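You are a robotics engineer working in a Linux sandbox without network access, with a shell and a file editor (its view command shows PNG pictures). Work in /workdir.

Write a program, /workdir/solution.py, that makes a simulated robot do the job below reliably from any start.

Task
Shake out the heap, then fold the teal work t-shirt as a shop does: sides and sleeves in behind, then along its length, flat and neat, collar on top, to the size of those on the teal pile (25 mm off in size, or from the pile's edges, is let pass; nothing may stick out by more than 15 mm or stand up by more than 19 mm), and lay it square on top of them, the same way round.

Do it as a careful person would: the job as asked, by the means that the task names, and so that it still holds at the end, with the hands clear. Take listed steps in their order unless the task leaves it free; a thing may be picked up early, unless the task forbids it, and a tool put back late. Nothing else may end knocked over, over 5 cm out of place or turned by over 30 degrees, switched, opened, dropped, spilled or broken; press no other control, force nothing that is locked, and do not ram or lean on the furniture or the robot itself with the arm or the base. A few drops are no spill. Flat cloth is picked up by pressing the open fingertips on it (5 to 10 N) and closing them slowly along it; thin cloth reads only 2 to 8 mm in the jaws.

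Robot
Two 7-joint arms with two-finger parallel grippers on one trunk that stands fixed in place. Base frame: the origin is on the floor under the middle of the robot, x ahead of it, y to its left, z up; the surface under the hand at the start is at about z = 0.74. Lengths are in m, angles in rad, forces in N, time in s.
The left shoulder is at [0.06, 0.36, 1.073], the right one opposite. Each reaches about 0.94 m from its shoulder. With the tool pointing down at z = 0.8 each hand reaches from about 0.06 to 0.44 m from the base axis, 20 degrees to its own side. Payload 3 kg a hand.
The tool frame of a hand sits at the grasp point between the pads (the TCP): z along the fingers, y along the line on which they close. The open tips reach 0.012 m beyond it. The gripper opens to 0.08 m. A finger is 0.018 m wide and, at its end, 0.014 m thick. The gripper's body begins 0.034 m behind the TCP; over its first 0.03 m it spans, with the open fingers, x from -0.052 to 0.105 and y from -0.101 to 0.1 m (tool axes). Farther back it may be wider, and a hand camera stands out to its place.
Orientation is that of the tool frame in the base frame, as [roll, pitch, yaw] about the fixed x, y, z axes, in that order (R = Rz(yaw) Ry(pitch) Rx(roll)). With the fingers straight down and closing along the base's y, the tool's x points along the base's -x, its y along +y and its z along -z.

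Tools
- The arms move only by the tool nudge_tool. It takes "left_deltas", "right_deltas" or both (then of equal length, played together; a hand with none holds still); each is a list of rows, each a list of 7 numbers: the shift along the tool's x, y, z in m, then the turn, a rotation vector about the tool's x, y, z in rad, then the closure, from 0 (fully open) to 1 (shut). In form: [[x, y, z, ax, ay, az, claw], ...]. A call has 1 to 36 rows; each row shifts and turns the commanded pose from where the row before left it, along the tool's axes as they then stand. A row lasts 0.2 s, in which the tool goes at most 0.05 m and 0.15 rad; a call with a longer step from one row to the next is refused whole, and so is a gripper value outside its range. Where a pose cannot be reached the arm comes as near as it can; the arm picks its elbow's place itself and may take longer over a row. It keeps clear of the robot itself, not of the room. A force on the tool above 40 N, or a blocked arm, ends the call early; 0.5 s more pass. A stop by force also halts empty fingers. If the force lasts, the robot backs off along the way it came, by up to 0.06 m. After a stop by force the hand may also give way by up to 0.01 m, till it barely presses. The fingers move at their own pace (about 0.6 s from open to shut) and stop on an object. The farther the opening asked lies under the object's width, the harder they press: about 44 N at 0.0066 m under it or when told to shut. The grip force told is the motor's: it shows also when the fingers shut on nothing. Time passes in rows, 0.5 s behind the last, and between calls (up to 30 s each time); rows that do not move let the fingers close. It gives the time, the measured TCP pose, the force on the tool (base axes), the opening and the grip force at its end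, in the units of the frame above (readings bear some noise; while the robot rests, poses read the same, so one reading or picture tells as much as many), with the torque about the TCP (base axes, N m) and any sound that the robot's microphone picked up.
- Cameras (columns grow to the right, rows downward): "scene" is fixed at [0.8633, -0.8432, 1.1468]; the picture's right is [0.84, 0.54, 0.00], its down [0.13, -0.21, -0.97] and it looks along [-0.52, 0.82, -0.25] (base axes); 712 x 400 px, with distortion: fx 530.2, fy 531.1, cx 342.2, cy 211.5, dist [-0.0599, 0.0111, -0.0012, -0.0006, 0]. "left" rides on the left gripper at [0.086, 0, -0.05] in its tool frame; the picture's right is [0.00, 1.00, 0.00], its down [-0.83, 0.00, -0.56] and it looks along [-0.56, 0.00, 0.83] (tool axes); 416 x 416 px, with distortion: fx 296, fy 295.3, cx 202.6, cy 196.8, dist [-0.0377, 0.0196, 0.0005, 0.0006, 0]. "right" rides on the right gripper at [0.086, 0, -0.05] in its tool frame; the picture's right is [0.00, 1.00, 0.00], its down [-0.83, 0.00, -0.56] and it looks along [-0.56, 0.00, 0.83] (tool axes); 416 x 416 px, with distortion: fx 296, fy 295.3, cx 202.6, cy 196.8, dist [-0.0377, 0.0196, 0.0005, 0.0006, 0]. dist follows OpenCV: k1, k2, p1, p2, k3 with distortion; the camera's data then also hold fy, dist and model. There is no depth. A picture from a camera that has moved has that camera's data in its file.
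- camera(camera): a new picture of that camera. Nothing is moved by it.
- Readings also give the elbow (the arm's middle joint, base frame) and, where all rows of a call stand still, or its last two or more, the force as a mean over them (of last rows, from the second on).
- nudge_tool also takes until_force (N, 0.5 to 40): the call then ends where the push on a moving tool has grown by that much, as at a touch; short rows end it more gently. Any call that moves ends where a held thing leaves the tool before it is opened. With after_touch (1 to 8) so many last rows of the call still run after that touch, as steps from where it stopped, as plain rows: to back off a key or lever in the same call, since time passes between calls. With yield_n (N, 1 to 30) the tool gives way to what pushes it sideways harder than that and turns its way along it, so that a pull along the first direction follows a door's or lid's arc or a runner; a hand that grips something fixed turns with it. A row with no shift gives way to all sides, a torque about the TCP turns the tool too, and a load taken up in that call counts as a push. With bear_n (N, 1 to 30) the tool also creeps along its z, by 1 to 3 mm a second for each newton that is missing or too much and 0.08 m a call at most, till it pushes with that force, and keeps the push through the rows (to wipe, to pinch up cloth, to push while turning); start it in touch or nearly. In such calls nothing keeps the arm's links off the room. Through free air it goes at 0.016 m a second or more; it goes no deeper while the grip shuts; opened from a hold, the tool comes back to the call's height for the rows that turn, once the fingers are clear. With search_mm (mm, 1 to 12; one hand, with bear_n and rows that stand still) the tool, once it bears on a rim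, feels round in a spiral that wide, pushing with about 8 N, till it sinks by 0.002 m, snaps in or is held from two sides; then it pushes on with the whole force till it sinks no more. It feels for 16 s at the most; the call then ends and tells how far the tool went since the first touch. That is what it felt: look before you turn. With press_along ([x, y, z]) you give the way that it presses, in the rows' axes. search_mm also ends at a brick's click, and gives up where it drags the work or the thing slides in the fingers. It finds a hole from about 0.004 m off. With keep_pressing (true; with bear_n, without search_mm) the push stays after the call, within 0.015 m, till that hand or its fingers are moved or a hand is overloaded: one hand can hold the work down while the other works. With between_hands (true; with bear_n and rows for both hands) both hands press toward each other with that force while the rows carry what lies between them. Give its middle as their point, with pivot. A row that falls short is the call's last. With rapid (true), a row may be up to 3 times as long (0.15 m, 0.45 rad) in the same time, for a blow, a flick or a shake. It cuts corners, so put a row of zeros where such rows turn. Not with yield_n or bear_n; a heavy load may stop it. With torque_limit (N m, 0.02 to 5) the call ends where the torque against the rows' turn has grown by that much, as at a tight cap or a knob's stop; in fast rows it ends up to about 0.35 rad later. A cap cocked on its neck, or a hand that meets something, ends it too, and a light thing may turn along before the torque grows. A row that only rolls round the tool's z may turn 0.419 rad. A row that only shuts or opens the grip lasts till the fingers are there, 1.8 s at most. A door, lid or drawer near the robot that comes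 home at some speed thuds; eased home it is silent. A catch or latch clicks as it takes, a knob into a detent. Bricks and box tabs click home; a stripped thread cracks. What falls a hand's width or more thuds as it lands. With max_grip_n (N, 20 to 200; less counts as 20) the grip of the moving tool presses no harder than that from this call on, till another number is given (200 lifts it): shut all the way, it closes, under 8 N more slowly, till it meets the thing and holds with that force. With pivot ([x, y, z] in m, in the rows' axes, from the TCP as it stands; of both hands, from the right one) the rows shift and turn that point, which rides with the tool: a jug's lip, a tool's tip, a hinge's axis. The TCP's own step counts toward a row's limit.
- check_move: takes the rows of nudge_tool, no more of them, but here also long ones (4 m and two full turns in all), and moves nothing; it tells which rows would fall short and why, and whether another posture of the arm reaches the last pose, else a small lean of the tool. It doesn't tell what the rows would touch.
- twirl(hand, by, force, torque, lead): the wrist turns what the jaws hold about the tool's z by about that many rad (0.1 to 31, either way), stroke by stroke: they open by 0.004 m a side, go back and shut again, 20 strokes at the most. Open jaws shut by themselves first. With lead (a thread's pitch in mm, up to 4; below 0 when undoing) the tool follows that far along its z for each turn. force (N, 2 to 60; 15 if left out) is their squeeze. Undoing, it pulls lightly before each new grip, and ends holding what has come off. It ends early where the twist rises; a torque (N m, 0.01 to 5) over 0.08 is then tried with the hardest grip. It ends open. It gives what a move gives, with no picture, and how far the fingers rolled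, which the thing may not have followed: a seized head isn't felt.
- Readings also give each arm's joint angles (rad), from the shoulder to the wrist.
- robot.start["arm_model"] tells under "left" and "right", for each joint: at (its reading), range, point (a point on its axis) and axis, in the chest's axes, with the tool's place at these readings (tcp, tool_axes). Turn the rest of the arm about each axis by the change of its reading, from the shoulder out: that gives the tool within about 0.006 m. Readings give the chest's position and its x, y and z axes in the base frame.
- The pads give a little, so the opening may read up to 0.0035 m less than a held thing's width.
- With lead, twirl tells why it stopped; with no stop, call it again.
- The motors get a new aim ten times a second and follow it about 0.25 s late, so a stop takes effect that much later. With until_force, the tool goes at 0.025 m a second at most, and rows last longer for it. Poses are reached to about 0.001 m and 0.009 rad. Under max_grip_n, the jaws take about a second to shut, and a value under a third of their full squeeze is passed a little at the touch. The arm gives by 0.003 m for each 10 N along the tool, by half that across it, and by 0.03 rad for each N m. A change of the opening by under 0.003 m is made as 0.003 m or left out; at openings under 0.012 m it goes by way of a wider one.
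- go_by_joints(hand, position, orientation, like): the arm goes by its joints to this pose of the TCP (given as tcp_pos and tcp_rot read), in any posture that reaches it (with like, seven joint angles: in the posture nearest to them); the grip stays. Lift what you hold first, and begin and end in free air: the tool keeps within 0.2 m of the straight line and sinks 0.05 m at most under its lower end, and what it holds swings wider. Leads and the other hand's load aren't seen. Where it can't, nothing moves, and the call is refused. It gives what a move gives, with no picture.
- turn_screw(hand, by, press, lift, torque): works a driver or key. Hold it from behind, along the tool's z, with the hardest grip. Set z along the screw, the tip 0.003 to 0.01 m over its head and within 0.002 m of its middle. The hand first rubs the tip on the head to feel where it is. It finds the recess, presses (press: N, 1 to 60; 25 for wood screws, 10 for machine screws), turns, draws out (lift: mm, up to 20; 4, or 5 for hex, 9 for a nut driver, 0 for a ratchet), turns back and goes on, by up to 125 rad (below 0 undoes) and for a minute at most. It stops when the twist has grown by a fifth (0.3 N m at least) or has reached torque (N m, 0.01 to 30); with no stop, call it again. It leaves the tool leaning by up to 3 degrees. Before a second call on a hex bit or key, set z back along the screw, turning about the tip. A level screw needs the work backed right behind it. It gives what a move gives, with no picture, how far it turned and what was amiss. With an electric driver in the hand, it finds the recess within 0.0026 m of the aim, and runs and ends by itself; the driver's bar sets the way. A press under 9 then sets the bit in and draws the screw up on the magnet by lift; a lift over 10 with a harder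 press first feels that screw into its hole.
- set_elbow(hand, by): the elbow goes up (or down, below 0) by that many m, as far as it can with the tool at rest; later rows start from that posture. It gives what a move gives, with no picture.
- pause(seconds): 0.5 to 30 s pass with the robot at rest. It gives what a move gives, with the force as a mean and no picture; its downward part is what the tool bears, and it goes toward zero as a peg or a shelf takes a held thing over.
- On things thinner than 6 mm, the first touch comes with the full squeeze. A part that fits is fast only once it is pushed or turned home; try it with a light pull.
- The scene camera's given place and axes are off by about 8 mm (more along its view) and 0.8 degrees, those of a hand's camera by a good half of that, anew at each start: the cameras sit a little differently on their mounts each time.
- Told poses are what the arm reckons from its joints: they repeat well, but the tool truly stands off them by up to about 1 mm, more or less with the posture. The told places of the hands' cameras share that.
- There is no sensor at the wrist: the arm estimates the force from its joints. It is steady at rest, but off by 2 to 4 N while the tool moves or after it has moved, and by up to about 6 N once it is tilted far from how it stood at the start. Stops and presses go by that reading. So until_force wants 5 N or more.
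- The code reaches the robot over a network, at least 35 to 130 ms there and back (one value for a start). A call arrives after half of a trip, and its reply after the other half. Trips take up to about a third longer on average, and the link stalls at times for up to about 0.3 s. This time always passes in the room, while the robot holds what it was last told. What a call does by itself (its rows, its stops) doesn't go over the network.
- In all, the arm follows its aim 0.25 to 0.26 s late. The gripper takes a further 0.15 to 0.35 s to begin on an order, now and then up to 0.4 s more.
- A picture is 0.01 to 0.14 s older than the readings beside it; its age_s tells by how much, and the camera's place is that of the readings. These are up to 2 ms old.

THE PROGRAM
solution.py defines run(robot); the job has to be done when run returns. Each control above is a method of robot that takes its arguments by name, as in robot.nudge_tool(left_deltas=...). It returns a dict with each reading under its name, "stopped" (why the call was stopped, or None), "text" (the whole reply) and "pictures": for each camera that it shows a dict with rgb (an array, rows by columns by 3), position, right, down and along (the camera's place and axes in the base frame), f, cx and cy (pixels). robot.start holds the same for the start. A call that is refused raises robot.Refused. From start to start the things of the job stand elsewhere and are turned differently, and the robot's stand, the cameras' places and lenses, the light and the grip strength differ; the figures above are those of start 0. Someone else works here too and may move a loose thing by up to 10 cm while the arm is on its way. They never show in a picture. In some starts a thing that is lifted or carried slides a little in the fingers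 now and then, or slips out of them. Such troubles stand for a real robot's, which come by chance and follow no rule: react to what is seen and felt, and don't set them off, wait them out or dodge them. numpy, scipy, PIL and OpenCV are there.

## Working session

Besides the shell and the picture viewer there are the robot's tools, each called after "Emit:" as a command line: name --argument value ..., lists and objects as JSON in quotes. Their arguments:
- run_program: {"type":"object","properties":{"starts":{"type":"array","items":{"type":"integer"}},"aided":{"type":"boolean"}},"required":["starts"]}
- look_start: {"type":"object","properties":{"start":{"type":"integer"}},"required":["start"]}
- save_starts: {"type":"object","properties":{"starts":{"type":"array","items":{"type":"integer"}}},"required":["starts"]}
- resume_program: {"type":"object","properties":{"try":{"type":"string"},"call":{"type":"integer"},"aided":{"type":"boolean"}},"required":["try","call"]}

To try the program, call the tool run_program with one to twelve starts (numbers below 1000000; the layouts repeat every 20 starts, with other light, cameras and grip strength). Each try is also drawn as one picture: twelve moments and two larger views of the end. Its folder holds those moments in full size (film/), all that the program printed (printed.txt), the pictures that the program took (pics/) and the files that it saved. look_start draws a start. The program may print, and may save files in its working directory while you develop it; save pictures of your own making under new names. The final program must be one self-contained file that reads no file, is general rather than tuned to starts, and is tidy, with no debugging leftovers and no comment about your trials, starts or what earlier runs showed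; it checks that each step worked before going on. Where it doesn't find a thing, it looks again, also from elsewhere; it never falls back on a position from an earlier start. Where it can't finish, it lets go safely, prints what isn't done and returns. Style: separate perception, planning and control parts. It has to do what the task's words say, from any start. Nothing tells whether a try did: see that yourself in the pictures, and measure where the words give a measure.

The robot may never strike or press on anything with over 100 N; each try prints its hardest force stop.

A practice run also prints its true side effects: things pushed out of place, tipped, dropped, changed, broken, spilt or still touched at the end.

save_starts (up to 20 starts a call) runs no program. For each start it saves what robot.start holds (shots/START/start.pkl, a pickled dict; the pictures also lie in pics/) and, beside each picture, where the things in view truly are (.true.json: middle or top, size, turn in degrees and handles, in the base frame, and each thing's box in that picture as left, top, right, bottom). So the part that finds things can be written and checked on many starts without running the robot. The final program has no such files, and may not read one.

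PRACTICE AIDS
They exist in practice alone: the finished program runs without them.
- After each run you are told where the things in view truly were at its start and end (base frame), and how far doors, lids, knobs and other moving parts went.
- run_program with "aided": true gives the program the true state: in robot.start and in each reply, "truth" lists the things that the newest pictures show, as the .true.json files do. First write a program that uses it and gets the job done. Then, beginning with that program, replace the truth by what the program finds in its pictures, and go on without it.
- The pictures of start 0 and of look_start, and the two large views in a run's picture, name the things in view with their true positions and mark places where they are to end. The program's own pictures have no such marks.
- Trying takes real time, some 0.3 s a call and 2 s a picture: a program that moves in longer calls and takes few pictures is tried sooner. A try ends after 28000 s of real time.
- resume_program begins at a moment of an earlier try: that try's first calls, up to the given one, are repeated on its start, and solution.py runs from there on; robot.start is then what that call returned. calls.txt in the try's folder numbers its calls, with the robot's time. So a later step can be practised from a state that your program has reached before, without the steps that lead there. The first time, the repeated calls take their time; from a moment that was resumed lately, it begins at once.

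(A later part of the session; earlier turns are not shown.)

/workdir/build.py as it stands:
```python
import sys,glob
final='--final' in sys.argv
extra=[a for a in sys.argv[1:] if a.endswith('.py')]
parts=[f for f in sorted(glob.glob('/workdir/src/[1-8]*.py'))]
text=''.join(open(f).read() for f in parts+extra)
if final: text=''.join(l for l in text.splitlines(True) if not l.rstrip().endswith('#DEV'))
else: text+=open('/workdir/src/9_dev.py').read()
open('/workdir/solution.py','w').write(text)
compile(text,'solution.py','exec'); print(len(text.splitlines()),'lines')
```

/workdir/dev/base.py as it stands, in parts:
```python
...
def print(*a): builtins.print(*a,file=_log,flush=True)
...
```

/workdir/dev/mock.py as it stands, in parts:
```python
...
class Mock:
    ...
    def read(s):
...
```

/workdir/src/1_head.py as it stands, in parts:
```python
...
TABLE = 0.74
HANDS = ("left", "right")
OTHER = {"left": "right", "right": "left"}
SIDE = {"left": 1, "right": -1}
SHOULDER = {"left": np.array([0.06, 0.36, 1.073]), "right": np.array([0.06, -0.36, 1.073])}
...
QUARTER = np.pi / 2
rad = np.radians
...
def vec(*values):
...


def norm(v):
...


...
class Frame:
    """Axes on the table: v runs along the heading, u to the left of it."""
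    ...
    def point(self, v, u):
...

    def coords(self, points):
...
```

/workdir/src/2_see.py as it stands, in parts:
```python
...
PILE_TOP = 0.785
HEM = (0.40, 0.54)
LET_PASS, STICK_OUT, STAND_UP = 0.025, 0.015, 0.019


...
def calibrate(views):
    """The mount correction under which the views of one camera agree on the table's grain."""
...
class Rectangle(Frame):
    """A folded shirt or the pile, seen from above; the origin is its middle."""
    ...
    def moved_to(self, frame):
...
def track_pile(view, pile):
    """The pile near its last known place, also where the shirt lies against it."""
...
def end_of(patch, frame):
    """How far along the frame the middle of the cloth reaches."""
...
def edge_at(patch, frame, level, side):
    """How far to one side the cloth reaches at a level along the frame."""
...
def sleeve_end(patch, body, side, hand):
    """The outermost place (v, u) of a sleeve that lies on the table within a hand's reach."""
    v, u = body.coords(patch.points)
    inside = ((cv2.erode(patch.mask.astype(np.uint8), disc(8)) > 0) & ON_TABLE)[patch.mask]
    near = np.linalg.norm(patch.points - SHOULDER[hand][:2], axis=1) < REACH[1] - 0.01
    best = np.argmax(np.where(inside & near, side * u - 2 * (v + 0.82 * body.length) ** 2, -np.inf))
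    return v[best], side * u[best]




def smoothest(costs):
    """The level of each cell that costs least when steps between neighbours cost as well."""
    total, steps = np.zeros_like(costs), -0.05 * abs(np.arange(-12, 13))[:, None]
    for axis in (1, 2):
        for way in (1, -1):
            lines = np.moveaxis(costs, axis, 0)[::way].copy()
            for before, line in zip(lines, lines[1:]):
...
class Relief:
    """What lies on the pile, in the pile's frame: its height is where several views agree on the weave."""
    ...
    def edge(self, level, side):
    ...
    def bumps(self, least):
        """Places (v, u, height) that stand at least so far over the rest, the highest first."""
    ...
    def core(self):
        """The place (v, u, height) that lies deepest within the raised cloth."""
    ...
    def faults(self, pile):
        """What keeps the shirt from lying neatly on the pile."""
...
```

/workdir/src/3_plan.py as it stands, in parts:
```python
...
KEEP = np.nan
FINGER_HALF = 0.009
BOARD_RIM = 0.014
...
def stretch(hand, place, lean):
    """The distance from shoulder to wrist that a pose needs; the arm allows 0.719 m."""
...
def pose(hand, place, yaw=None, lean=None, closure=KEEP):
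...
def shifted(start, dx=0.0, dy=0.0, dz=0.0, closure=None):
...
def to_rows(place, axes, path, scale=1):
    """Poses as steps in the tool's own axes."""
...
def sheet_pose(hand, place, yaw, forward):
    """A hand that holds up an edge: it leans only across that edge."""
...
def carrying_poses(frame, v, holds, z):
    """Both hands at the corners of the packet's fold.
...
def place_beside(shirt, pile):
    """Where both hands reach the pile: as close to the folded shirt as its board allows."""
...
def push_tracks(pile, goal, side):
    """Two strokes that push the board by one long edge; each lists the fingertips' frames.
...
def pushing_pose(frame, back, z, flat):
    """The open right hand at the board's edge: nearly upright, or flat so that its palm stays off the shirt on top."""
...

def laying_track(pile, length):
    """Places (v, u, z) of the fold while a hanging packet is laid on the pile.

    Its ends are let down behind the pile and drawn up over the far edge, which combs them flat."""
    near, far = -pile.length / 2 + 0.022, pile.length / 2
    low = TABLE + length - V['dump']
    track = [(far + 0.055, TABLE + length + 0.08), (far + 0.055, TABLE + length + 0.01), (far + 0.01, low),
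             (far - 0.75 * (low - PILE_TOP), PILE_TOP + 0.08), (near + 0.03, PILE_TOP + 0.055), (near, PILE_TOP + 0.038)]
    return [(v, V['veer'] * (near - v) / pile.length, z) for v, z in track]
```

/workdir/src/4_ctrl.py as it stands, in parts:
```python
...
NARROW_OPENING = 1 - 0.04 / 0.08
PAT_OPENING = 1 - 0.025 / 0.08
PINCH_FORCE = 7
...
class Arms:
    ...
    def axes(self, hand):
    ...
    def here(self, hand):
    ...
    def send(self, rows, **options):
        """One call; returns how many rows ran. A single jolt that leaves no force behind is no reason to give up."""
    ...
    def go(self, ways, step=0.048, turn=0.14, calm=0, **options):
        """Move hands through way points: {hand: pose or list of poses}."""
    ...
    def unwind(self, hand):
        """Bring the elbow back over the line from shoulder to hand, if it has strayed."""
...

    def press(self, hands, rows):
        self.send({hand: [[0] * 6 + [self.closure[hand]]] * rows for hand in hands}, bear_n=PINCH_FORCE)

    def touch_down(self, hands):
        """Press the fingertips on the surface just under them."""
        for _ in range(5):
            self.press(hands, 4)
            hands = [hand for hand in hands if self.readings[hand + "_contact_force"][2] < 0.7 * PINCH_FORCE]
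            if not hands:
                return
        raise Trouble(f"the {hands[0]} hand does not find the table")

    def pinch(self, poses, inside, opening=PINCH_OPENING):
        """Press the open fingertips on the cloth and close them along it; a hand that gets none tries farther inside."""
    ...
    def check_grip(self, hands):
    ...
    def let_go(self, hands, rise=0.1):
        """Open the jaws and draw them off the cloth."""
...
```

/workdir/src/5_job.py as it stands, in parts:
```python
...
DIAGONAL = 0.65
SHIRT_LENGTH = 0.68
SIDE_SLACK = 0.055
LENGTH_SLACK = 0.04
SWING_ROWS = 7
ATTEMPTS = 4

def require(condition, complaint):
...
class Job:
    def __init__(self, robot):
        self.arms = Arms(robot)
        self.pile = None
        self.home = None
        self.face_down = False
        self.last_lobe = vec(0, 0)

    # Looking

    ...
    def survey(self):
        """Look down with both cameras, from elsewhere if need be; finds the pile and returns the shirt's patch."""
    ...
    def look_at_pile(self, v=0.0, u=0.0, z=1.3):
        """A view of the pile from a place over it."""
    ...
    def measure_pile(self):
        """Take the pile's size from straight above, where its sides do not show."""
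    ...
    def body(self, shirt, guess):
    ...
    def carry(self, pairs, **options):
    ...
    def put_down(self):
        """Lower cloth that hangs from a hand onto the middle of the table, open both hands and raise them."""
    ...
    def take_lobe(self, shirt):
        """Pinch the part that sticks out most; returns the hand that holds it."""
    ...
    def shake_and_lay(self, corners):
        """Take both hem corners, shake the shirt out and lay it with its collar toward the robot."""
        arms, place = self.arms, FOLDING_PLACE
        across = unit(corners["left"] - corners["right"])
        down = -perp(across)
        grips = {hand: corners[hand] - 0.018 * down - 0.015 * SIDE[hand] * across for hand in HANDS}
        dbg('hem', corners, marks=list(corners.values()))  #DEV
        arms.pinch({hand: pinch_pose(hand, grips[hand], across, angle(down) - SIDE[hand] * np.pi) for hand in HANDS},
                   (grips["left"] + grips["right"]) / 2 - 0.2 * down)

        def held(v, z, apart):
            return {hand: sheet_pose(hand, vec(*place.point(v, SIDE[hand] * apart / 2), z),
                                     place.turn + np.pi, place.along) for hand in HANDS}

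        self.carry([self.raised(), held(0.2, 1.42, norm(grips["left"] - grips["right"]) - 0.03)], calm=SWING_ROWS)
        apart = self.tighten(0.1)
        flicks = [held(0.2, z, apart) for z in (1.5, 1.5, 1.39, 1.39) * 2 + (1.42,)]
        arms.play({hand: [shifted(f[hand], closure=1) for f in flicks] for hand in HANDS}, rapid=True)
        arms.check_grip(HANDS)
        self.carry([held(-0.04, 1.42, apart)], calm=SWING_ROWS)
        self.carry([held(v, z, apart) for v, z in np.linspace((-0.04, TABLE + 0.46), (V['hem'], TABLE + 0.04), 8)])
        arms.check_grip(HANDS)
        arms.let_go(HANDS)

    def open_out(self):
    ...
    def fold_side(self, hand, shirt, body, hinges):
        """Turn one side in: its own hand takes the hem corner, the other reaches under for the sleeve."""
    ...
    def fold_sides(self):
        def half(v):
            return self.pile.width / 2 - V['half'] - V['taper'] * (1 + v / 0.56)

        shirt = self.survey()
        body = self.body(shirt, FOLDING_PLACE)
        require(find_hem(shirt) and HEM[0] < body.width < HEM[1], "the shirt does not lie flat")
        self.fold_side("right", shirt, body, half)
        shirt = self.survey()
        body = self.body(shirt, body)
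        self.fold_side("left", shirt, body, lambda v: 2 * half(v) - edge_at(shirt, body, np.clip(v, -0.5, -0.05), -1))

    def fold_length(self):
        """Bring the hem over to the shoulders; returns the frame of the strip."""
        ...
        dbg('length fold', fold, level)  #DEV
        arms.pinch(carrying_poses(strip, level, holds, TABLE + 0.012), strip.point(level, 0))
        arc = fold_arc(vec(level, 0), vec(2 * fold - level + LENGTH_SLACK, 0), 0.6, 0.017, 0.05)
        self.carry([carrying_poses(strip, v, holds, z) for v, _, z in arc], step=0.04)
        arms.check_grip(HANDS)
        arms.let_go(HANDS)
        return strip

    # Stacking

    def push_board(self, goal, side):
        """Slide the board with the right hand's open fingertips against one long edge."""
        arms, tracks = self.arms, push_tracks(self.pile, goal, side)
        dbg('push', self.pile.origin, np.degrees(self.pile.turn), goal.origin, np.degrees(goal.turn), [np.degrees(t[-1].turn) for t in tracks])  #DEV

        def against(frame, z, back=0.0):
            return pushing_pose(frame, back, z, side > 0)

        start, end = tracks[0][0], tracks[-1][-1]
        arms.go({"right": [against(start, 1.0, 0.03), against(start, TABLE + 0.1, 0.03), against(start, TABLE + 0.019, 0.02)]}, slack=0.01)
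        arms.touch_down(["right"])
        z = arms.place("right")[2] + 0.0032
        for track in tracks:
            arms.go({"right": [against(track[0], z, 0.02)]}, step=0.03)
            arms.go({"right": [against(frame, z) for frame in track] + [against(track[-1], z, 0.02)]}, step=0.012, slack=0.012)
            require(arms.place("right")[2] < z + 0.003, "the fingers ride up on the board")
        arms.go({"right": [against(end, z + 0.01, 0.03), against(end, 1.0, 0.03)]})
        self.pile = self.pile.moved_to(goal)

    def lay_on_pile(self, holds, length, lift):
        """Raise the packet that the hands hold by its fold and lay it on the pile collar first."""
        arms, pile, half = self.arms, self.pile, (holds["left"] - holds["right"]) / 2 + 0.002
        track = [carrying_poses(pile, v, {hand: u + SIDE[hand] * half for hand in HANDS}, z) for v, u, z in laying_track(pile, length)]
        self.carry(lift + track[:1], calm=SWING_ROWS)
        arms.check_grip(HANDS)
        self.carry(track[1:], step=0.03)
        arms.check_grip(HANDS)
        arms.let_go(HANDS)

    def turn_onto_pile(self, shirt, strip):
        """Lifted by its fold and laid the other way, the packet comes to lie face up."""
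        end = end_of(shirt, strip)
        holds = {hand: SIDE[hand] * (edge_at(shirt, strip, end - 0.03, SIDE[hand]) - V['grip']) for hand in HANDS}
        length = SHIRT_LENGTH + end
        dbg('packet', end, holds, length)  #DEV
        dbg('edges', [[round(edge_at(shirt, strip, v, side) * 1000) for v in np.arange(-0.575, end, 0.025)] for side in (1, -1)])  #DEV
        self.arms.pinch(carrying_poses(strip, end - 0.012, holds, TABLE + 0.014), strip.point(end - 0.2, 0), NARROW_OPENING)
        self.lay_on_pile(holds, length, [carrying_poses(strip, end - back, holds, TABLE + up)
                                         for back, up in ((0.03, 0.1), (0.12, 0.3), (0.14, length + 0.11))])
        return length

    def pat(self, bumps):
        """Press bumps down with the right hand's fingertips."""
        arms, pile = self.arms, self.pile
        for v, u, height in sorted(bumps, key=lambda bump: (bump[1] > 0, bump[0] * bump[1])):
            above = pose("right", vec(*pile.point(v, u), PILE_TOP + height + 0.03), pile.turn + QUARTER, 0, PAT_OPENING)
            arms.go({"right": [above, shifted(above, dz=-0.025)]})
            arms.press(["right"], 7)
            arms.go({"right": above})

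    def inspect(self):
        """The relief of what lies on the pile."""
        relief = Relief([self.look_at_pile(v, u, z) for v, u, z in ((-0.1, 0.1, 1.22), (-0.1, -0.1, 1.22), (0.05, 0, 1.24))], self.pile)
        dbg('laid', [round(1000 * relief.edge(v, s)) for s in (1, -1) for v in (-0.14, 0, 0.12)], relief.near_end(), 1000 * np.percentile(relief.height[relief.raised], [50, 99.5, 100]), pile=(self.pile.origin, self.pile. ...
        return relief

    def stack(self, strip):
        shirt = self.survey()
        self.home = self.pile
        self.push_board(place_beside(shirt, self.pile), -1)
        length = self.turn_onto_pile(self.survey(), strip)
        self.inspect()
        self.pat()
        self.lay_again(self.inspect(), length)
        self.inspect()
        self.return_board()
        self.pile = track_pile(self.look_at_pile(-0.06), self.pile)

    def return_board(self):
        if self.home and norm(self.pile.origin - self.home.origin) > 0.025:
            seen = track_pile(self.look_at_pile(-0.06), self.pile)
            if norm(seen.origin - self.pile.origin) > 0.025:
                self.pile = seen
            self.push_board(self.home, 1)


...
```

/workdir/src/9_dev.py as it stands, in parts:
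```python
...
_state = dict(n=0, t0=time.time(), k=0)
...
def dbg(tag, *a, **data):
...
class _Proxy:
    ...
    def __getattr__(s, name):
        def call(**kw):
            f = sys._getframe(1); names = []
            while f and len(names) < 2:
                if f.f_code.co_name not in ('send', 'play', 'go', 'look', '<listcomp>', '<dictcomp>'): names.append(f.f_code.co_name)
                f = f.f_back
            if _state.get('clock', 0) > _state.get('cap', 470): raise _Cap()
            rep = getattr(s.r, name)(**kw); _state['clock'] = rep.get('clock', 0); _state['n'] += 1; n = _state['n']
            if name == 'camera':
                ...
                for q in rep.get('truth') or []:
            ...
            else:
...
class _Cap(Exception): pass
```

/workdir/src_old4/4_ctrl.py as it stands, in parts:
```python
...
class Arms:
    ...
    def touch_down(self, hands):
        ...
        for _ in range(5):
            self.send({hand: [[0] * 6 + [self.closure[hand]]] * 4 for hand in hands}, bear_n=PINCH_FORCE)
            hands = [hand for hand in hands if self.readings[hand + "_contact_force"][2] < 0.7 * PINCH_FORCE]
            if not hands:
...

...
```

View /workdir/dev/v.png

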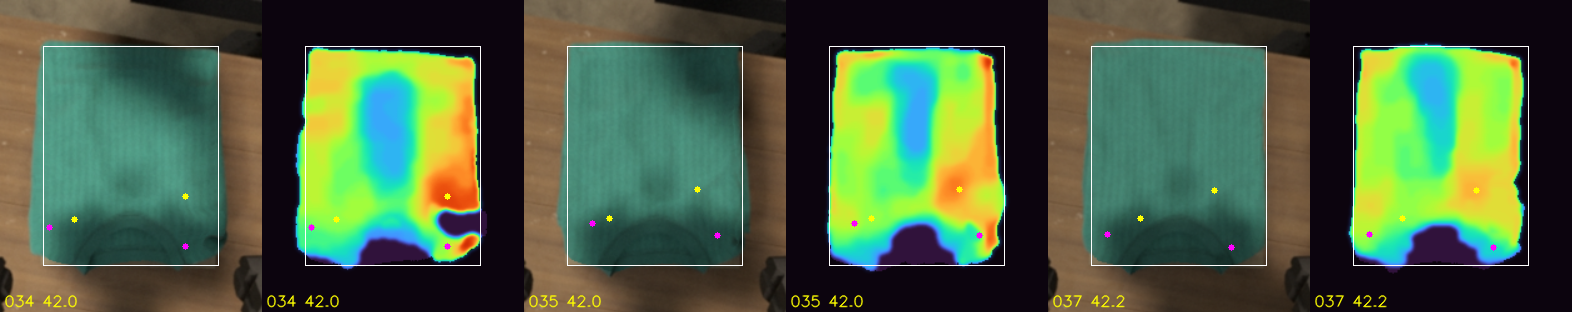

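View /workdir/runs/032_start60/film.png

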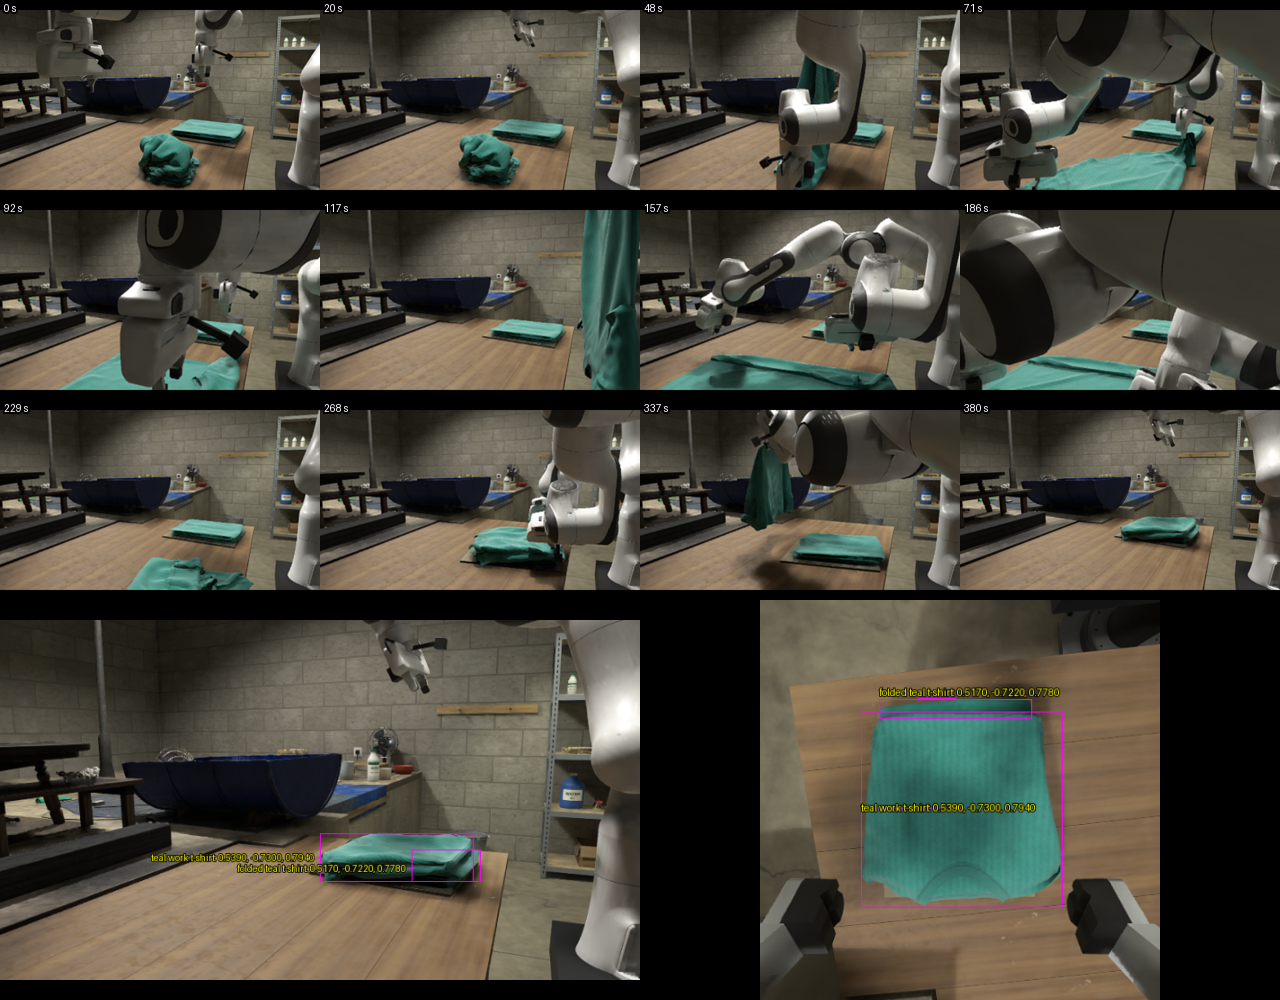

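```bash
cd /workdir; rm -rf src_old5; cp -r src src_old5; python3 - <<'E'
import re
p='src/3_plan.py'; s=open(p).read()
a=s.index("def laying_track")
s=s[:a]+'''def laying_track(pile, length):
    """Places (v, z) of the fold while a hanging packet is laid on the pile.

    Its ends are let down behind the pile and drawn up over the far edge, which combs them flat."""
    near, far = -pile.length / 2 + 0.022, pile.length / 2
    low = TABLE + length - V['dump']
    return [(far + 0.055, TABLE + length + 0.08), (far + 0.055, TABLE + length + 0.01), (far + 0.01, low),
            (far - 0.75 * (low - PILE_TOP), PILE_TOP + 0.08), (near + 0.03, PILE_TOP + 0.055), (near, PILE_TOP + 0.038)]


def packet_holds(packet, pile):
    """How far to each side the hands pinch the fold.

    Held well inside its edges the flaps stay shut; the left hand goes as far in as its reach over the pile allows."""
    for inset in np.linspace(V['grip'], 0.02, 9):
        holds = {"left": packet.width / 2 - inset, "right": V['grip'] - packet.width / 2}
        poses = [carrying_poses(pile, v, holds, z)["left"] for v, z in laying_track(pile, packet.length)]
        if all(stretch("left", p[:3], p[4:6]) < 0.719 for p in poses):
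            break
    return holds


def pile_pose(pile, v, u, z, closure):
    """The right hand over the pile; close to its own base it leans back, which spares the elbow."""
    place = pile.point(v, u)
    lean = -4.4 * max(0.0, 0.36 - norm(place - SHOULDER["right"][:2]))
    return pose("right", vec(*place, z), None, lean, closure)
'''
open(p,'w').write(s)

p='src/2_see.py'; s=open(p).read()
s=s.replace('''    return v[best], side * u[best]




def smoothest''','''    return v[best], side * u[best]


def fit_packet(patch, strip):
    """The frame of the folded shirt: origin in the middle of its fold, v away from the collar."""
    end = end_of(patch, strip)
    left, right = (side * edge_at(patch, strip, end - 0.03, side) for side in (1, -1))
    return Rectangle(strip.point(end, (left + right) / 2), strip.turn, SHIRT_LENGTH + end, left - right)


def smoothest''')
s=s.replace("HEM = (0.40, 0.54)\n","HEM = (0.40, 0.54)\nSHIRT_LENGTH = 0.68\n")
s=s.rstrip('\n')+'\n\n\n'
open(p,'w').write(s)

p='src/4_ctrl.py'; s=open(p).read()
s=s.replace('''    def press(self, hands, rows):
        self.send({hand: [[0] * 6 + [self.closure[hand]]] * rows for hand in hands}, bear_n=PINCH_FORCE)

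''','')
s=s.replace("            self.press(hands, 4)\n","            self.send({hand: [[0] * 6 + [self.closure[hand]]] * 4 for hand in hands}, bear_n=PINCH_FORCE)\n")
s=s.replace('''    def touch_down(self, hands):''','''    def sink(self, hand, z):
        """Lower a hand gently to a height, or till it meets something firm."""
        self.go({hand: shifted(self.here(hand), dz=z - self.place(hand)[2])}, slack=1, until_force=8)

    def touch_down(self, hands):''')
s=s.rstrip('\n')+'\n\n\n'
open(p,'w').write(s)
open('src/3_plan.py','a').write('\n\n')

p='src/5_job.py'; s=open(p).read()
s=s.replace("SHIRT_LENGTH = 0.68\n","")
s=s.replace('''        def held(v, z, apart):
            return {hand: sheet_pose(hand, vec(*place.point(v, SIDE[hand] * apart / 2), z),''','''        def held(v, z, apart, u=0.0):
            return {hand: sheet_pose(hand, vec(*place.point(v, u + SIDE[hand] * apart / 2), z),''')
s=s.replace('''        self.carry([held(-0.04, 1.42, apart)], calm=SWING_ROWS)
        self.carry([held(v, z, apart) for v, z in np.linspace((-0.04, TABLE + 0.46), (V['hem'], TABLE + 0.04), 8)])''','''        self.carry([held(-0.04, 1.42, apart, 0.02)], calm=SWING_ROWS)
        self.carry([held(v, z, apart, u) for v, z, u in np.linspace((-0.04, TABLE + 0.46, 0.02), (V['hem'], TABLE + 0.04, 0), 8)])''')
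a=s.index("    # Stacking")
s=s[:a]+'''    # Stacking

    def push_board(self, goal, side):
        """Slide the board with the right hand's open fingertips against one long edge."""
        arms, tracks = self.arms, push_tracks(self.pile, goal, side)
        dbg('push', self.pile.origin, np.degrees(self.pile.turn), goal.origin, np.degrees(goal.turn), [np.degrees(t[-1].turn) for t in tracks])  #DEV

        def against(frame, z, back=0.0):
            return pushing_pose(frame, back, z, side > 0)

        start, end = tracks[0][0], tracks[-1][-1]
        arms.go({"right": against(start, 1.0, 0.035)})
        arms.unwind("right")
        for back in (0.035, 0.07):
            arms.go({"right": [against(start, z, back) for z in (TABLE + 0.1, TABLE + 0.03)]}, slack=0.015)
            arms.touch_down(["right"])
            z = arms.place("right")[2] + 0.0032
            if z < TABLE + 0.025:
                break
        require(z < TABLE + 0.025, "the fingers do not get down beside the board")
        for track in tracks:
            arms.go({"right": against(track[0], z, 0.02)}, step=0.03)
            arms.go({"right": [against(frame, z) for frame in track] + [against(track[-1], z, 0.02)]}, step=0.012, slack=0.012)
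            require(arms.place("right")[2] < z + 0.003, "the fingers ride up on the board")
            self.pile = self.pile.moved_to(board_before(self.pile, track[-1], side))
        arms.go({"right": [against(end, z + 0.01, 0.03), against(end, 1.0, 0.03)]})

    def fetch_board(self):
        """Slide the pile to where both hands reach it; returns the shirt's patch beside it."""
        shirt = self.survey()
        self.home, goal = self.pile, place_beside(shirt, self.pile)
        self.push_board(goal, -1)
        shirt = self.survey()
        require(norm(self.pile.origin - goal.origin) < 0.05, "the pile did not come along")
        return shirt

    def return_board(self):
        """Slide the pile back to where it stood."""
        for _ in range(3):
            if self.home.coords(self.pile.origin)[1] < 0.025:
                break
            try:
                self.push_board(self.home, 1)
            except Trouble:
                self.put_down()
            self.pile = track_pile(self.look_at_pile(-0.06), self.pile)
        dbg('returned', 1000 * vec(*self.home.coords(self.pile.origin)), np.degrees(self.pile.turn - self.home.turn))  #DEV
        require(norm(self.pile.origin - self.home.origin) < 0.05, "the pile is not back in its place")
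        self.home = None

    def turn_onto_pile(self, packet):
        """Lifted by its fold and laid the other way, collar first, the packet comes to lie face up."""
        arms, pile = self.arms, self.pile
        holds = packet_holds(packet, pile)
        dbg('packet', packet.origin, np.degrees(packet.turn), packet.length, packet.width, holds)  #DEV
        arms.pinch(carrying_poses(packet, -0.012, holds, TABLE + 0.014), packet.point(-0.2, 0), NARROW_OPENING)
        lift = [carrying_poses(packet, v, holds, TABLE + up) for v, up in ((-0.01, 0.1), (0, 0.27), (0.03, packet.length + 0.09))]
        taut = {hand: u + 0.002 * SIDE[hand] for hand, u in holds.items()}
        track = [carrying_poses(pile, v, taut, z) for v, z in laying_track(pile, packet.length)]
        self.carry(lift + track[:1], calm=SWING_ROWS)
        arms.check_grip(HANDS)
        self.carry(track[1:], step=0.03)
        arms.check_grip(HANDS)
        arms.let_go(HANDS)

    def inspect(self):
        """The relief of what lies on the pile."""
        places = ((-0.1, 0.1, 1.22), (-0.12, 0, 1.24), (-0.1, -0.1, 1.22), (0.05, -0.06, 1.23), (0.05, 0.06, 1.24))
        relief = Relief([self.look_at_pile(*place) for place in places], self.pile)
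        dbg('laid', [round(1000 * relief.edge(v, s)) for s in (1, -1) for v in (-0.14, 0, 0.12)], relief.area, pile=(self.pile.origin, self.pile.turn, self.pile.length, self.pile.width))  #DEV
        return relief

    def pat(self, bumps):
        """Press bumps down with the right hand's fingertips."""
        arms, limits = self.arms, vec(self.pile.length, self.pile.width) / 2 - 0.012
        clear = PILE_TOP + max(bump[2] for bump in bumps) + 0.02
        dbg('pat', np.round(1000 * np.array(bumps)).astype(int).tolist())  #DEV
        for bump in sorted(bumps, key=angle):
            above = pile_pose(self.pile, *np.clip(bump[:2], -limits, limits), clear, PAT_OPENING)
            arms.go({"right": [shifted(arms.here("right"), dz=max(0, clear - arms.place("right")[2])), above]})
            arms.sink("right", PILE_TOP + 0.025)
        arms.go({"right": shifted(arms.here("right"), dz=0.1)})

    def smooth(self):
        """Pat the laid shirt flat; returns what is still amiss with it."""
        relief = self.inspect()
        require(relief.area > 0.05, "the shirt does not lie on the pile")
        for least in (0.007, 0.012):
            if relief.bumps(least):
                self.pat(relief.bumps(least)[:8])
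                relief = self.inspect()
        return relief.faults(self.pile)

    def stack(self, strip):
        """Put the folded shirt on the pile; returns what is amiss with it there."""
        packet = fit_packet(self.fetch_board(), strip)
        require(abs(packet.length - self.pile.length) < 0.04, "the shirt is not folded to length")
        self.turn_onto_pile(packet)
        return self.smooth()

    # Starting over

    def set_aside(self, hand):
        """Lift the shirt that a hand holds and trail it down out of the way of the board."""
        arms, other = self.arms, OTHER[hand]
        high = pose(hand, vec(*arms.place(hand)[:2], 1.5), lean=rad(70))
        arms.go({hand: [shifted(arms.here(hand), dz=0.15), high],
                 other: pose(other, vec(0.4, 0.5 * SIDE[other], 1.2))}, calm=SWING_ROWS)
        arms.check_grip([hand])
        arms.go({hand: [pose(hand, vec(0.5, 0.05, 1.5), lean=rad(70)), pose(hand, vec(0.55, 0.03, TABLE + 0.08))]}, calm=SWING_ROWS)
        arms.let_go([hand], 0.2)

    def clear_board(self):
        """Take the shirt off the pile and away from the board's edge, and slide the board back."""
        arms = self.arms
        for _ in range(4):
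            with self.guarded():
                relief = self.inspect()
                if relief.area > 0.015:
                    v, u, height = relief.core()
                    grip = pile_pose(self.pile, v, u, PILE_TOP + height + 0.012, KEEP)
                    arms.pinch({"right": grip}, self.pile.point(v + 0.1, u))
                    self.set_aside("right")
                    continue
                shirt = self.survey()
                v, u = self.pile.coords(shirt.points)
                if u[abs(v) < 0.2].min(initial=1) > self.pile.width / 2 + 0.07:
                    break
                self.set_aside(self.take_lobe(shirt))
        self.return_board()

    @contextlib.contextmanager
    def guarded(self):
        """After a step that goes wrong, note why and let go safely."""
        try:
            yield
        except Trouble as trouble:
            print("Setback:", trouble)
            dbg('TROUBLE', trouble)  #DEV
            self.faults = [str(trouble)]
            self.put_down()


V = dict(inset=0.016, hem=0.61, sleeve=0.05, taper=0.009, dump=0.06, grip=0.06, half=0.001)


def run(robot):
    job = Job(robot)
    with job.guarded():
        job.calibrate()
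        job.measure_pile()
        for _ in range(ATTEMPTS):
            if job.home:
                job.clear_board()
                if V.get('stop'): return  #DEV
            with job.guarded():
                job.open_out()
                job.fold_sides()
                job.faults = job.stack(job.fold_length())
            dbg('FAULTS', job.faults)  #DEV
            if not job.faults:
                break
        if job.home:
            job.return_board()
    print("Not done: " + "; ".join(job.faults) if job.faults else "The shirt lies folded on the pile.")
'''
s=s.replace("        self.last_lobe = vec(0, 0)\n","        self.last_lobe = vec(0, 0)\n        self.faults = []\n")
open(p,'w').write(s)
E
grep -n "def push_tracks" -A22 src/3_plan.py
```

```text
196:def push_tracks(pile, goal, side):
197-    """Two strokes that push the board by one long edge; each lists the fingertips' frames.
198-
199-    The board only runs square to the pushed edge, so it is steered along two arcs,
200-    each pushed off its middle by what the bend needs."""
201-    travel = goal.origin - pile.origin
202-    first, last, length = pile.turn - side * QUARTER, goal.turn - side * QUARTER, norm(travel) / 2
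203-    between = first + wrap(2 * angle(travel) - (first + last) / 2 - first)
204-    between = np.clip(between, max(first, last) - SHARPEST_BEND * length, min(first, last) + SHARPEST_BEND * length)
205-    start, tracks = pile.origin, []
206-    for a, b in ((first, between), (between, last)):
207-        bend = (b - a) / length
208-        offset = -np.clip(0.024 * bend * (1 + 0.08 * bend ** 2), -0.11, 0.11)
209-        middles = [Frame(start + t * length * heading(a + t * (b - a) / 2), a + t * (b - a)) for t in np.linspace(0, 1, 5)]
210-        tracks.append([Frame(m.point(-pile.width / 2 - BOARD_RIM - FINGER_HALF, offset), m.turn) for m in middles])
211-        start = middles[-1].origin
212-    return tracks
213-
214-
215-def pushing_pose(frame, back, z, flat):
216-    """The open right hand at the board's edge: nearly upright, or flat so that its palm stays off the shirt on top."""
217-    yaw, lean = (frame.turn + np.pi, rad(49)) if flat else (frame.turn, rad(9))
218-    return pose("right", vec(*frame.point(-back, 0), z), yaw, lean * frame.along, 0.0)
```

```bash
cd /workdir; grep -h -A4 "tighten" runs/032_start6[015]/log.txt | cut -c1-260 | head -40
```

```text
#40 tighten<show_hem t=82.1 real=757 stopped in row 2 (left hand): the force on the tool changed by as much as was asked; the commanded pose now lies on the row's line, as far along as the tool got 
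    l p=[0.621 0.218 1.314] F=[0.5, -1.1, -2.0] w=0.0042 q=[0.7, 0.1, -0.5, 1.3, 0.1, 1.7, 0.2] 
    r p=[ 0.618 -0.46   1.321] F=[-0.1, 1.6, -1.4] w=0.0048 q=[-0.2, 0.1, -0.0, 1.3, 0.0, 1.7, -0.2]
  * SHORT left 0.015 [ 0.619  0.233  1.314 -0.004  0.033 -0.002  1.   ]
  * SHORT right 0.015 [ 0.619 -0.475  1.321  0.004  0.    -0.004  1.   ]
--
#51 tighten<shake_and_lay t=111.8 real=945 stopped in row 2 (left hand): the force on the tool changed by as much as was asked; the commanded pose now lies on the row's line, as far along as the tool got 
    l p=[0.424 0.107 1.416] F=[1.9, -2.2, -1.5] w=0.0034 q=[0.6, -0.1, 0.0, 1.3, 0.0, 2.0, -2.4] 
    r p=[ 0.473 -0.335  1.415] F=[-0.5, 5.3, -0.7] w=0.0042 q=[0.1, -0.3, -0.1, 1.4, -0.0, 2.0, -3.2]
  * SHORT left 0.023 [ 0.422  0.131  1.417 -3.016 -0.008  0.006  1.   ]
  * SHORT right 0.024 [ 0.476 -0.359  1.415  3.268  0.002 -0.006  1.   ]
--
#41 tighten<show_hem t=91.3 real=870 stopped in row 2 (right hand): the force on the tool changed by as much as was asked; the commanded pose now lies on the row's line, as far along as the tool got 
    l p=[0.621 0.222 1.317] F=[-1.5, -3.8, -2.1] w=0.0049 q=[0.8, 0.1, -0.6, 1.3, 0.1, 1.7, 0.2] 
    r p=[ 0.62  -0.465  1.319] F=[0.4, 3.0, -0.6] w=0.0042 q=[0.1, 0.1, -0.4, 1.3, 0.0, 1.8, -0.2]
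  * SHORT left 0.009 [ 0.621  0.231  1.317 -0.002  0.026 -0.009  1.   ]
  * SHORT right 0.010 [ 0.619 -0.476  1.319  0.004 -0.006 -0.002  1.   ]
--
#53 tighten<shake_and_lay t=127.8 real=1115 stopped in row 2 (left hand): the force on the tool changed by as much as was asked; the commanded pose now lies on the row's line, as far along as the tool got 
    l p=[0.425 0.092 1.418] F=[0.8, -2.6, -1.1] w=0.0046 q=[0.7, -0.1, -0.0, 1.3, -0.0, 2.0, -2.4] 
    r p=[ 0.475 -0.323  1.418] F=[-0.2, 3.1, 0.0] w=0.0042 q=[0.0, -0.2, 0.0, 1.4, 0.0, 2.0, -3.2]
  * SHORT left 0.026 [ 0.424  0.118  1.417 -3.025 -0.004  0.01   1.   ]
  * SHORT right 0.026 [ 0.478 -0.349  1.417  3.266 -0.     0.     1.   ]
--
#42 tighten<show_hem t=84.4 real=791 stopped in row 2 (left hand): the force on the tool changed by as much as was asked; the commanded pose now lies on the row's line, as far along as the tool got 
    l p=[0.622 0.228 1.315] F=[-0.6, -4.9, -0.5] w=0.0038 q=[0.7, 0.1, -0.5, 1.3, 0.1, 1.7, 0.2] 
    r p=[ 0.62  -0.466  1.32 ] F=[-0.6, 4.7, -2.0] w=0.0034 q=[0.1, 0.1, -0.3, 1.3, 0.0, 1.8, -0.2]
  * SHORT left 0.008 [ 0.621  0.236  1.315  0.003  0.035 -0.01   1.   ]
  * SHORT right 0.009 [ 0.62  -0.475  1.32  -0.004 -0.003  0.001  1.   ]
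--
#54 tighten<shake_and_lay t=118.2 real=1025 stopped in row 2 (right hand): the force on the tool changed by as much as was asked; the commanded pose now lies on the row's line, as far along as the tool got 
    l p=[0.421 0.102 1.416] F=[0.2, -3.4, -0.1] w=0.0034 q=[0.6, -0.2, 0.0, 1.3, 0.0, 2.0, -2.4] 
    r p=[ 0.474 -0.335  1.415] F=[-1.1, 4.9, -1.5] w=0.0046 q=[0.1, -0.2, 0.0, 1.4, 0.0, 2.0, -3.2]
  * SHORT left 0.025 [ 0.42   0.127  1.417 -3.018 -0.002  0.002  1.   ]
  * SHORT right 0.025 [ 0.477 -0.359  1.415  3.257  0.005 -0.     1.   ]
```

```bash
cd /workdir; python3 - <<'E'
p='src/4_ctrl.py'; s=open(p).read()
s=s.replace('''        self.go({hand: shifted(self.here(hand), dz=z - self.place(hand)[2])}, slack=1, until_force=8)
''','''        start = shifted(self.here(hand), closure=self.closure[hand])
        path = np.linspace(start, shifted(start, dz=z - start[2]), 4)[1:]
        self.send({hand: to_rows(self.place(hand), self.axes(hand), path)}, until_force=8)
''')
open(p,'w').write(s)

p='src/3_plan.py'; s=open(p).read()
s=s.replace('''    """Two strokes that push the board by one long edge; each lists the fingertips' frames.
''','''    """Two strokes that push the board by one long edge: the fingertips' frames, and where each leaves the pile.
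''')
s=s.replace("start, tracks = pile.origin, []","start, strokes = pile.origin, []")
s=s.replace('''        tracks.append([Frame(m.point(-pile.width / 2 - BOARD_RIM - FINGER_HALF, offset), m.turn) for m in middles])
        start = middles[-1].origin
    return tracks
''','''        start = middles[-1].origin
        strokes.append(([Frame(m.point(-pile.width / 2 - BOARD_RIM - FINGER_HALF, offset), m.turn) for m in middles],
                        pile.moved_to(Frame(start, b + side * QUARTER))))
    return strokes
''')
s=s.replace("def push_tracks","def push_strokes")
open(p,'w').write(s)

p='src/5_job.py'; s=open(p).read()
s=s.replace("arms, tracks = self.arms, push_tracks(self.pile, goal, side)","arms, strokes = self.arms, push_strokes(self.pile, goal, side)")
s=s.replace("[np.degrees(t[-1].turn) for t in tracks])","[(t[1].origin, np.degrees(t[1].turn)) for t in strokes])")
s=s.replace("start, end = tracks[0][0], tracks[-1][-1]","start = strokes[0][0][0]")
s=s.replace("        for track in tracks:\n","        for track, pushed in strokes:\n")
s=s.replace('''            self.pile = self.pile.moved_to(board_before(self.pile, track[-1], side))
        arms.go({"right": [against(end, z + 0.01, 0.03), against(end, 1.0, 0.03)]})''','''            self.pile = pushed
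        arms.go({"right": [against(track[-1], z + 0.01, 0.03), against(track[-1], 1.0, 0.03)]})''')
s=s.replace('''        self.home, goal = self.pile, place_beside(shirt, self.pile)
''','''        self.home, self.fetched, goal = self.home or self.pile, True, place_beside(shirt, self.pile)
''')
s=s.replace('''            try:
                self.push_board(self.home, 1)
            except Trouble:
                self.put_down()
''','''            with self.guarded():
                self.push_board(self.home, 1)
''')
s=s.replace('''        require(norm(self.pile.origin - self.home.origin) < 0.05, "the pile is not back in its place")
        self.home = None
''','''        self.fetched = False
''')
s=s.replace("        self.faults = []\n","")
s=s.replace("        self.home = None\n","        self.home = None\n        self.fetched = False\n")
s=s.replace('''            arms.go({"right": [shifted(arms.here("right"), dz=max(0, clear - arms.place("right")[2])), above]})''','''            lifted = shifted(arms.here("right"), dz=max(0, clear - arms.place("right")[2]))
            arms.go({"right": [lifted, lifted, above]})''')
s=s.replace('''        arms.let_go([hand], 0.2)

    def clear_board''','''        arms.let_go([hand], 0.2)
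        self.face_down = False

    def clear_board''')
s=s.replace("            self.faults = [str(trouble)]\n","")
s=s.replace('''            self.put_down()


V =''','''            self.put_down()

    def attempt(self):
        """One go at the job; returns what is amiss after it."""
        with self.guarded():
            if self.fetched:
                self.clear_board()
                if V.get('stop'): raise _Cap()  #DEV
            self.open_out()
            self.fold_sides()
            return self.stack(self.fold_length())
        return ["the shirt does not lie folded on the pile"]

    def finish(self):
        """Put the pile back and take the hands away; returns what is amiss with its place."""
        with self.guarded():
            if self.fetched:
                self.return_board()
            self.arms.go({hand: pose(hand, vec(0.42, 0.4 * SIDE[hand], 1.2)) for hand in HANDS})
        astray = self.home and norm(self.pile.origin - self.home.origin) > 0.05
        return ["the pile is not back in its place"] if astray else []


V =''')
a=s.index("def run(robot)")
s=s[:a]+'''def run(robot):
    job, faults = Job(robot), ["the shirt and the pile were not found"]
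    with job.guarded():
        job.calibrate()
        job.measure_pile()
        for _ in range(ATTEMPTS):
            faults = job.attempt()
            dbg('FAULTS', faults)  #DEV
            if not faults:
                break
    faults += job.finish()
    print("Not done: " + "; ".join(faults) if faults else "The shirt lies folded on the pile.")
'''
s=s.replace("ATTEMPTS = 4","ATTEMPTS = 6")
s=s.replace('''        body = self.body(shirt, body)
        self.fold_side("left"''','''        body = self.body(shirt, body)
        dbg('check right', [round(1000 * (edge_at(shirt, body, v, -1))) for v in np.arange(-0.55, 0, 0.05)])  #DEV
        self.fold_side("left"''')
open(p,'w').write(s)
E
cat > dev/v38.py <<'E'
def vary(rng):
    V['grip'] = float(rng.choice([0.045, 0.06])); V['dump'] = float(rng.choice([0.04, 0.10])); V['stop'] = 1; _state['cap'] = 560
E
sed -i "s/_state\['clock'\] = rep.get('clock', 0)/_state['clock'] = rep.get('clock', _state.get('clock', 0))/" src/9_dev.py
python3 build.py dev/v38.py; time python3 dev/mock.py runs/032_start60; grep -v "^ *[lr] p=" /tmp/mock/log.txt | tail -70 | cut -c1-200
```

```text
1408 lines
Setback: the hem does not lie out
Setback: the shirt does not hang from the hand
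Setback: the hem does not lie out
Setback: the shirt does not hang from the hand
Setback: the hem does not lie out
Setback: the hem does not lie out
Not done: the shirt does not lie folded on the pile
clock 329.6
#117 lay_diagonal<take_sleeves t=244.0 real=6  
#118 camera left
  * shirt [ 0.494 -0.735] -5.466 0.217
  * collar [ 0.637 -0.319  2.419] 1.567
  * neckline 0.094 7
  * diagonal right True True left
  * tip left [0.758 0.045] [-0.819 -0.574]
#119 pinch<pinch_tip t=247.2 real=6  
#120 touch_down<pinch t=248.6 real=6  
#121 pinch<pinch_tip t=249.4 real=6  
#122 carry<show_hem t=252.8 real=6  
#123 tighten<show_hem t=253.8 real=6  
  * apart 0.698
#124 carry<show_hem t=256.6 real=6  
#125 carry<show_hem t=260.6 real=7  
#126 let_go<show_hem t=263.0 real=7  
#127 survey<open_out t=265.6 real=7  
  * unwind left [1.535, 0.343, -1.292, 1.121, 0.623, 2.076, 0.489]
#128 unwind<survey t=267.6 real=7  
#129 camera left
#130 camera right
  * shirt [ 0.512 -0.715] -4.851 0.087
  * hem? 0.252 1.097 0.030 0.000
  * TROUBLE the hem does not lie out
  * FAULTS [the shirt does not lie folded on the pile]
#131 survey<open_out t=268.4 real=7  
#132 camera left
#133 camera right
  * shirt [ 0.52 -0.71] -2.999 0.086
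  * tip right [ 0.598 -0.244] [-0.825  0.566]
#134 pinch<pinch_tip t=271.8 real=7  
#135 touch_down<pinch t=273.2 real=7  
#136 pinch<pinch_tip t=274.0 real=7  
#137 hang<take_sleeves t=279.8 real=7  
#138 camera left
  * length right 0.698
#139 take_lowest<take_sleeves t=285.0 real=7  
#140 camera left
  * shirt [ 0.52 -0.71] -2.999 0.091
  * tip left [ 0.494 -0.055] [ 0.106 -0.994]
#141 pinch<pinch_tip t=288.2 real=7  
#142 touch_down<pinch t=289.6 real=7  
#143 pinch<pinch_tip t=290.4 real=7  
#144 carry<lay_diagonal t=297.2 real=8  
#145 carry<lay_diagonal t=300.8 real=8  
#146 let_go<lay_diagonal t=303.2 real=8  
#147 lay_diagonal<take_sleeves t=305.6 real=8  
#148 camera left
  * shirt [ 0.52 -0.71] -2.999 0.217
  * collar [ 0.637 -0.319  2.419] 1.567
  * neckline 0.094 7
  * diagonal right True True left
  * tip left [0.758 0.045] [-0.819 -0.574]
#149 pinch<pinch_tip t=308.8 real=8  
#150 touch_down<pinch t=310.2 real=8  
#151 pinch<pinch_tip t=311.0 real=8  
#152 carry<show_hem t=314.4 real=8  
#153 tighten<show_hem t=315.4 real=8  
  * apart 0.698
#154 carry<show_hem t=318.2 real=8  
#155 carry<show_hem t=322.2 real=8  
#156 let_go<show_hem t=324.6 real=8  
#157 survey<open_out t=327.2 real=8  
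#158 camera left
#159 camera right
  * shirt [ 0.519 -0.71 ] -3.019 0.086
  * hem? 0.255 1.057 0.012 0.000
  * TROUBLE the hem does not lie out
  * FAULTS [the shirt does not lie folded on the pile]
#160 finish<run t=329.6 real=8  
real	0m8.748s
user	0m7.834s
sys	0m1.294s
```

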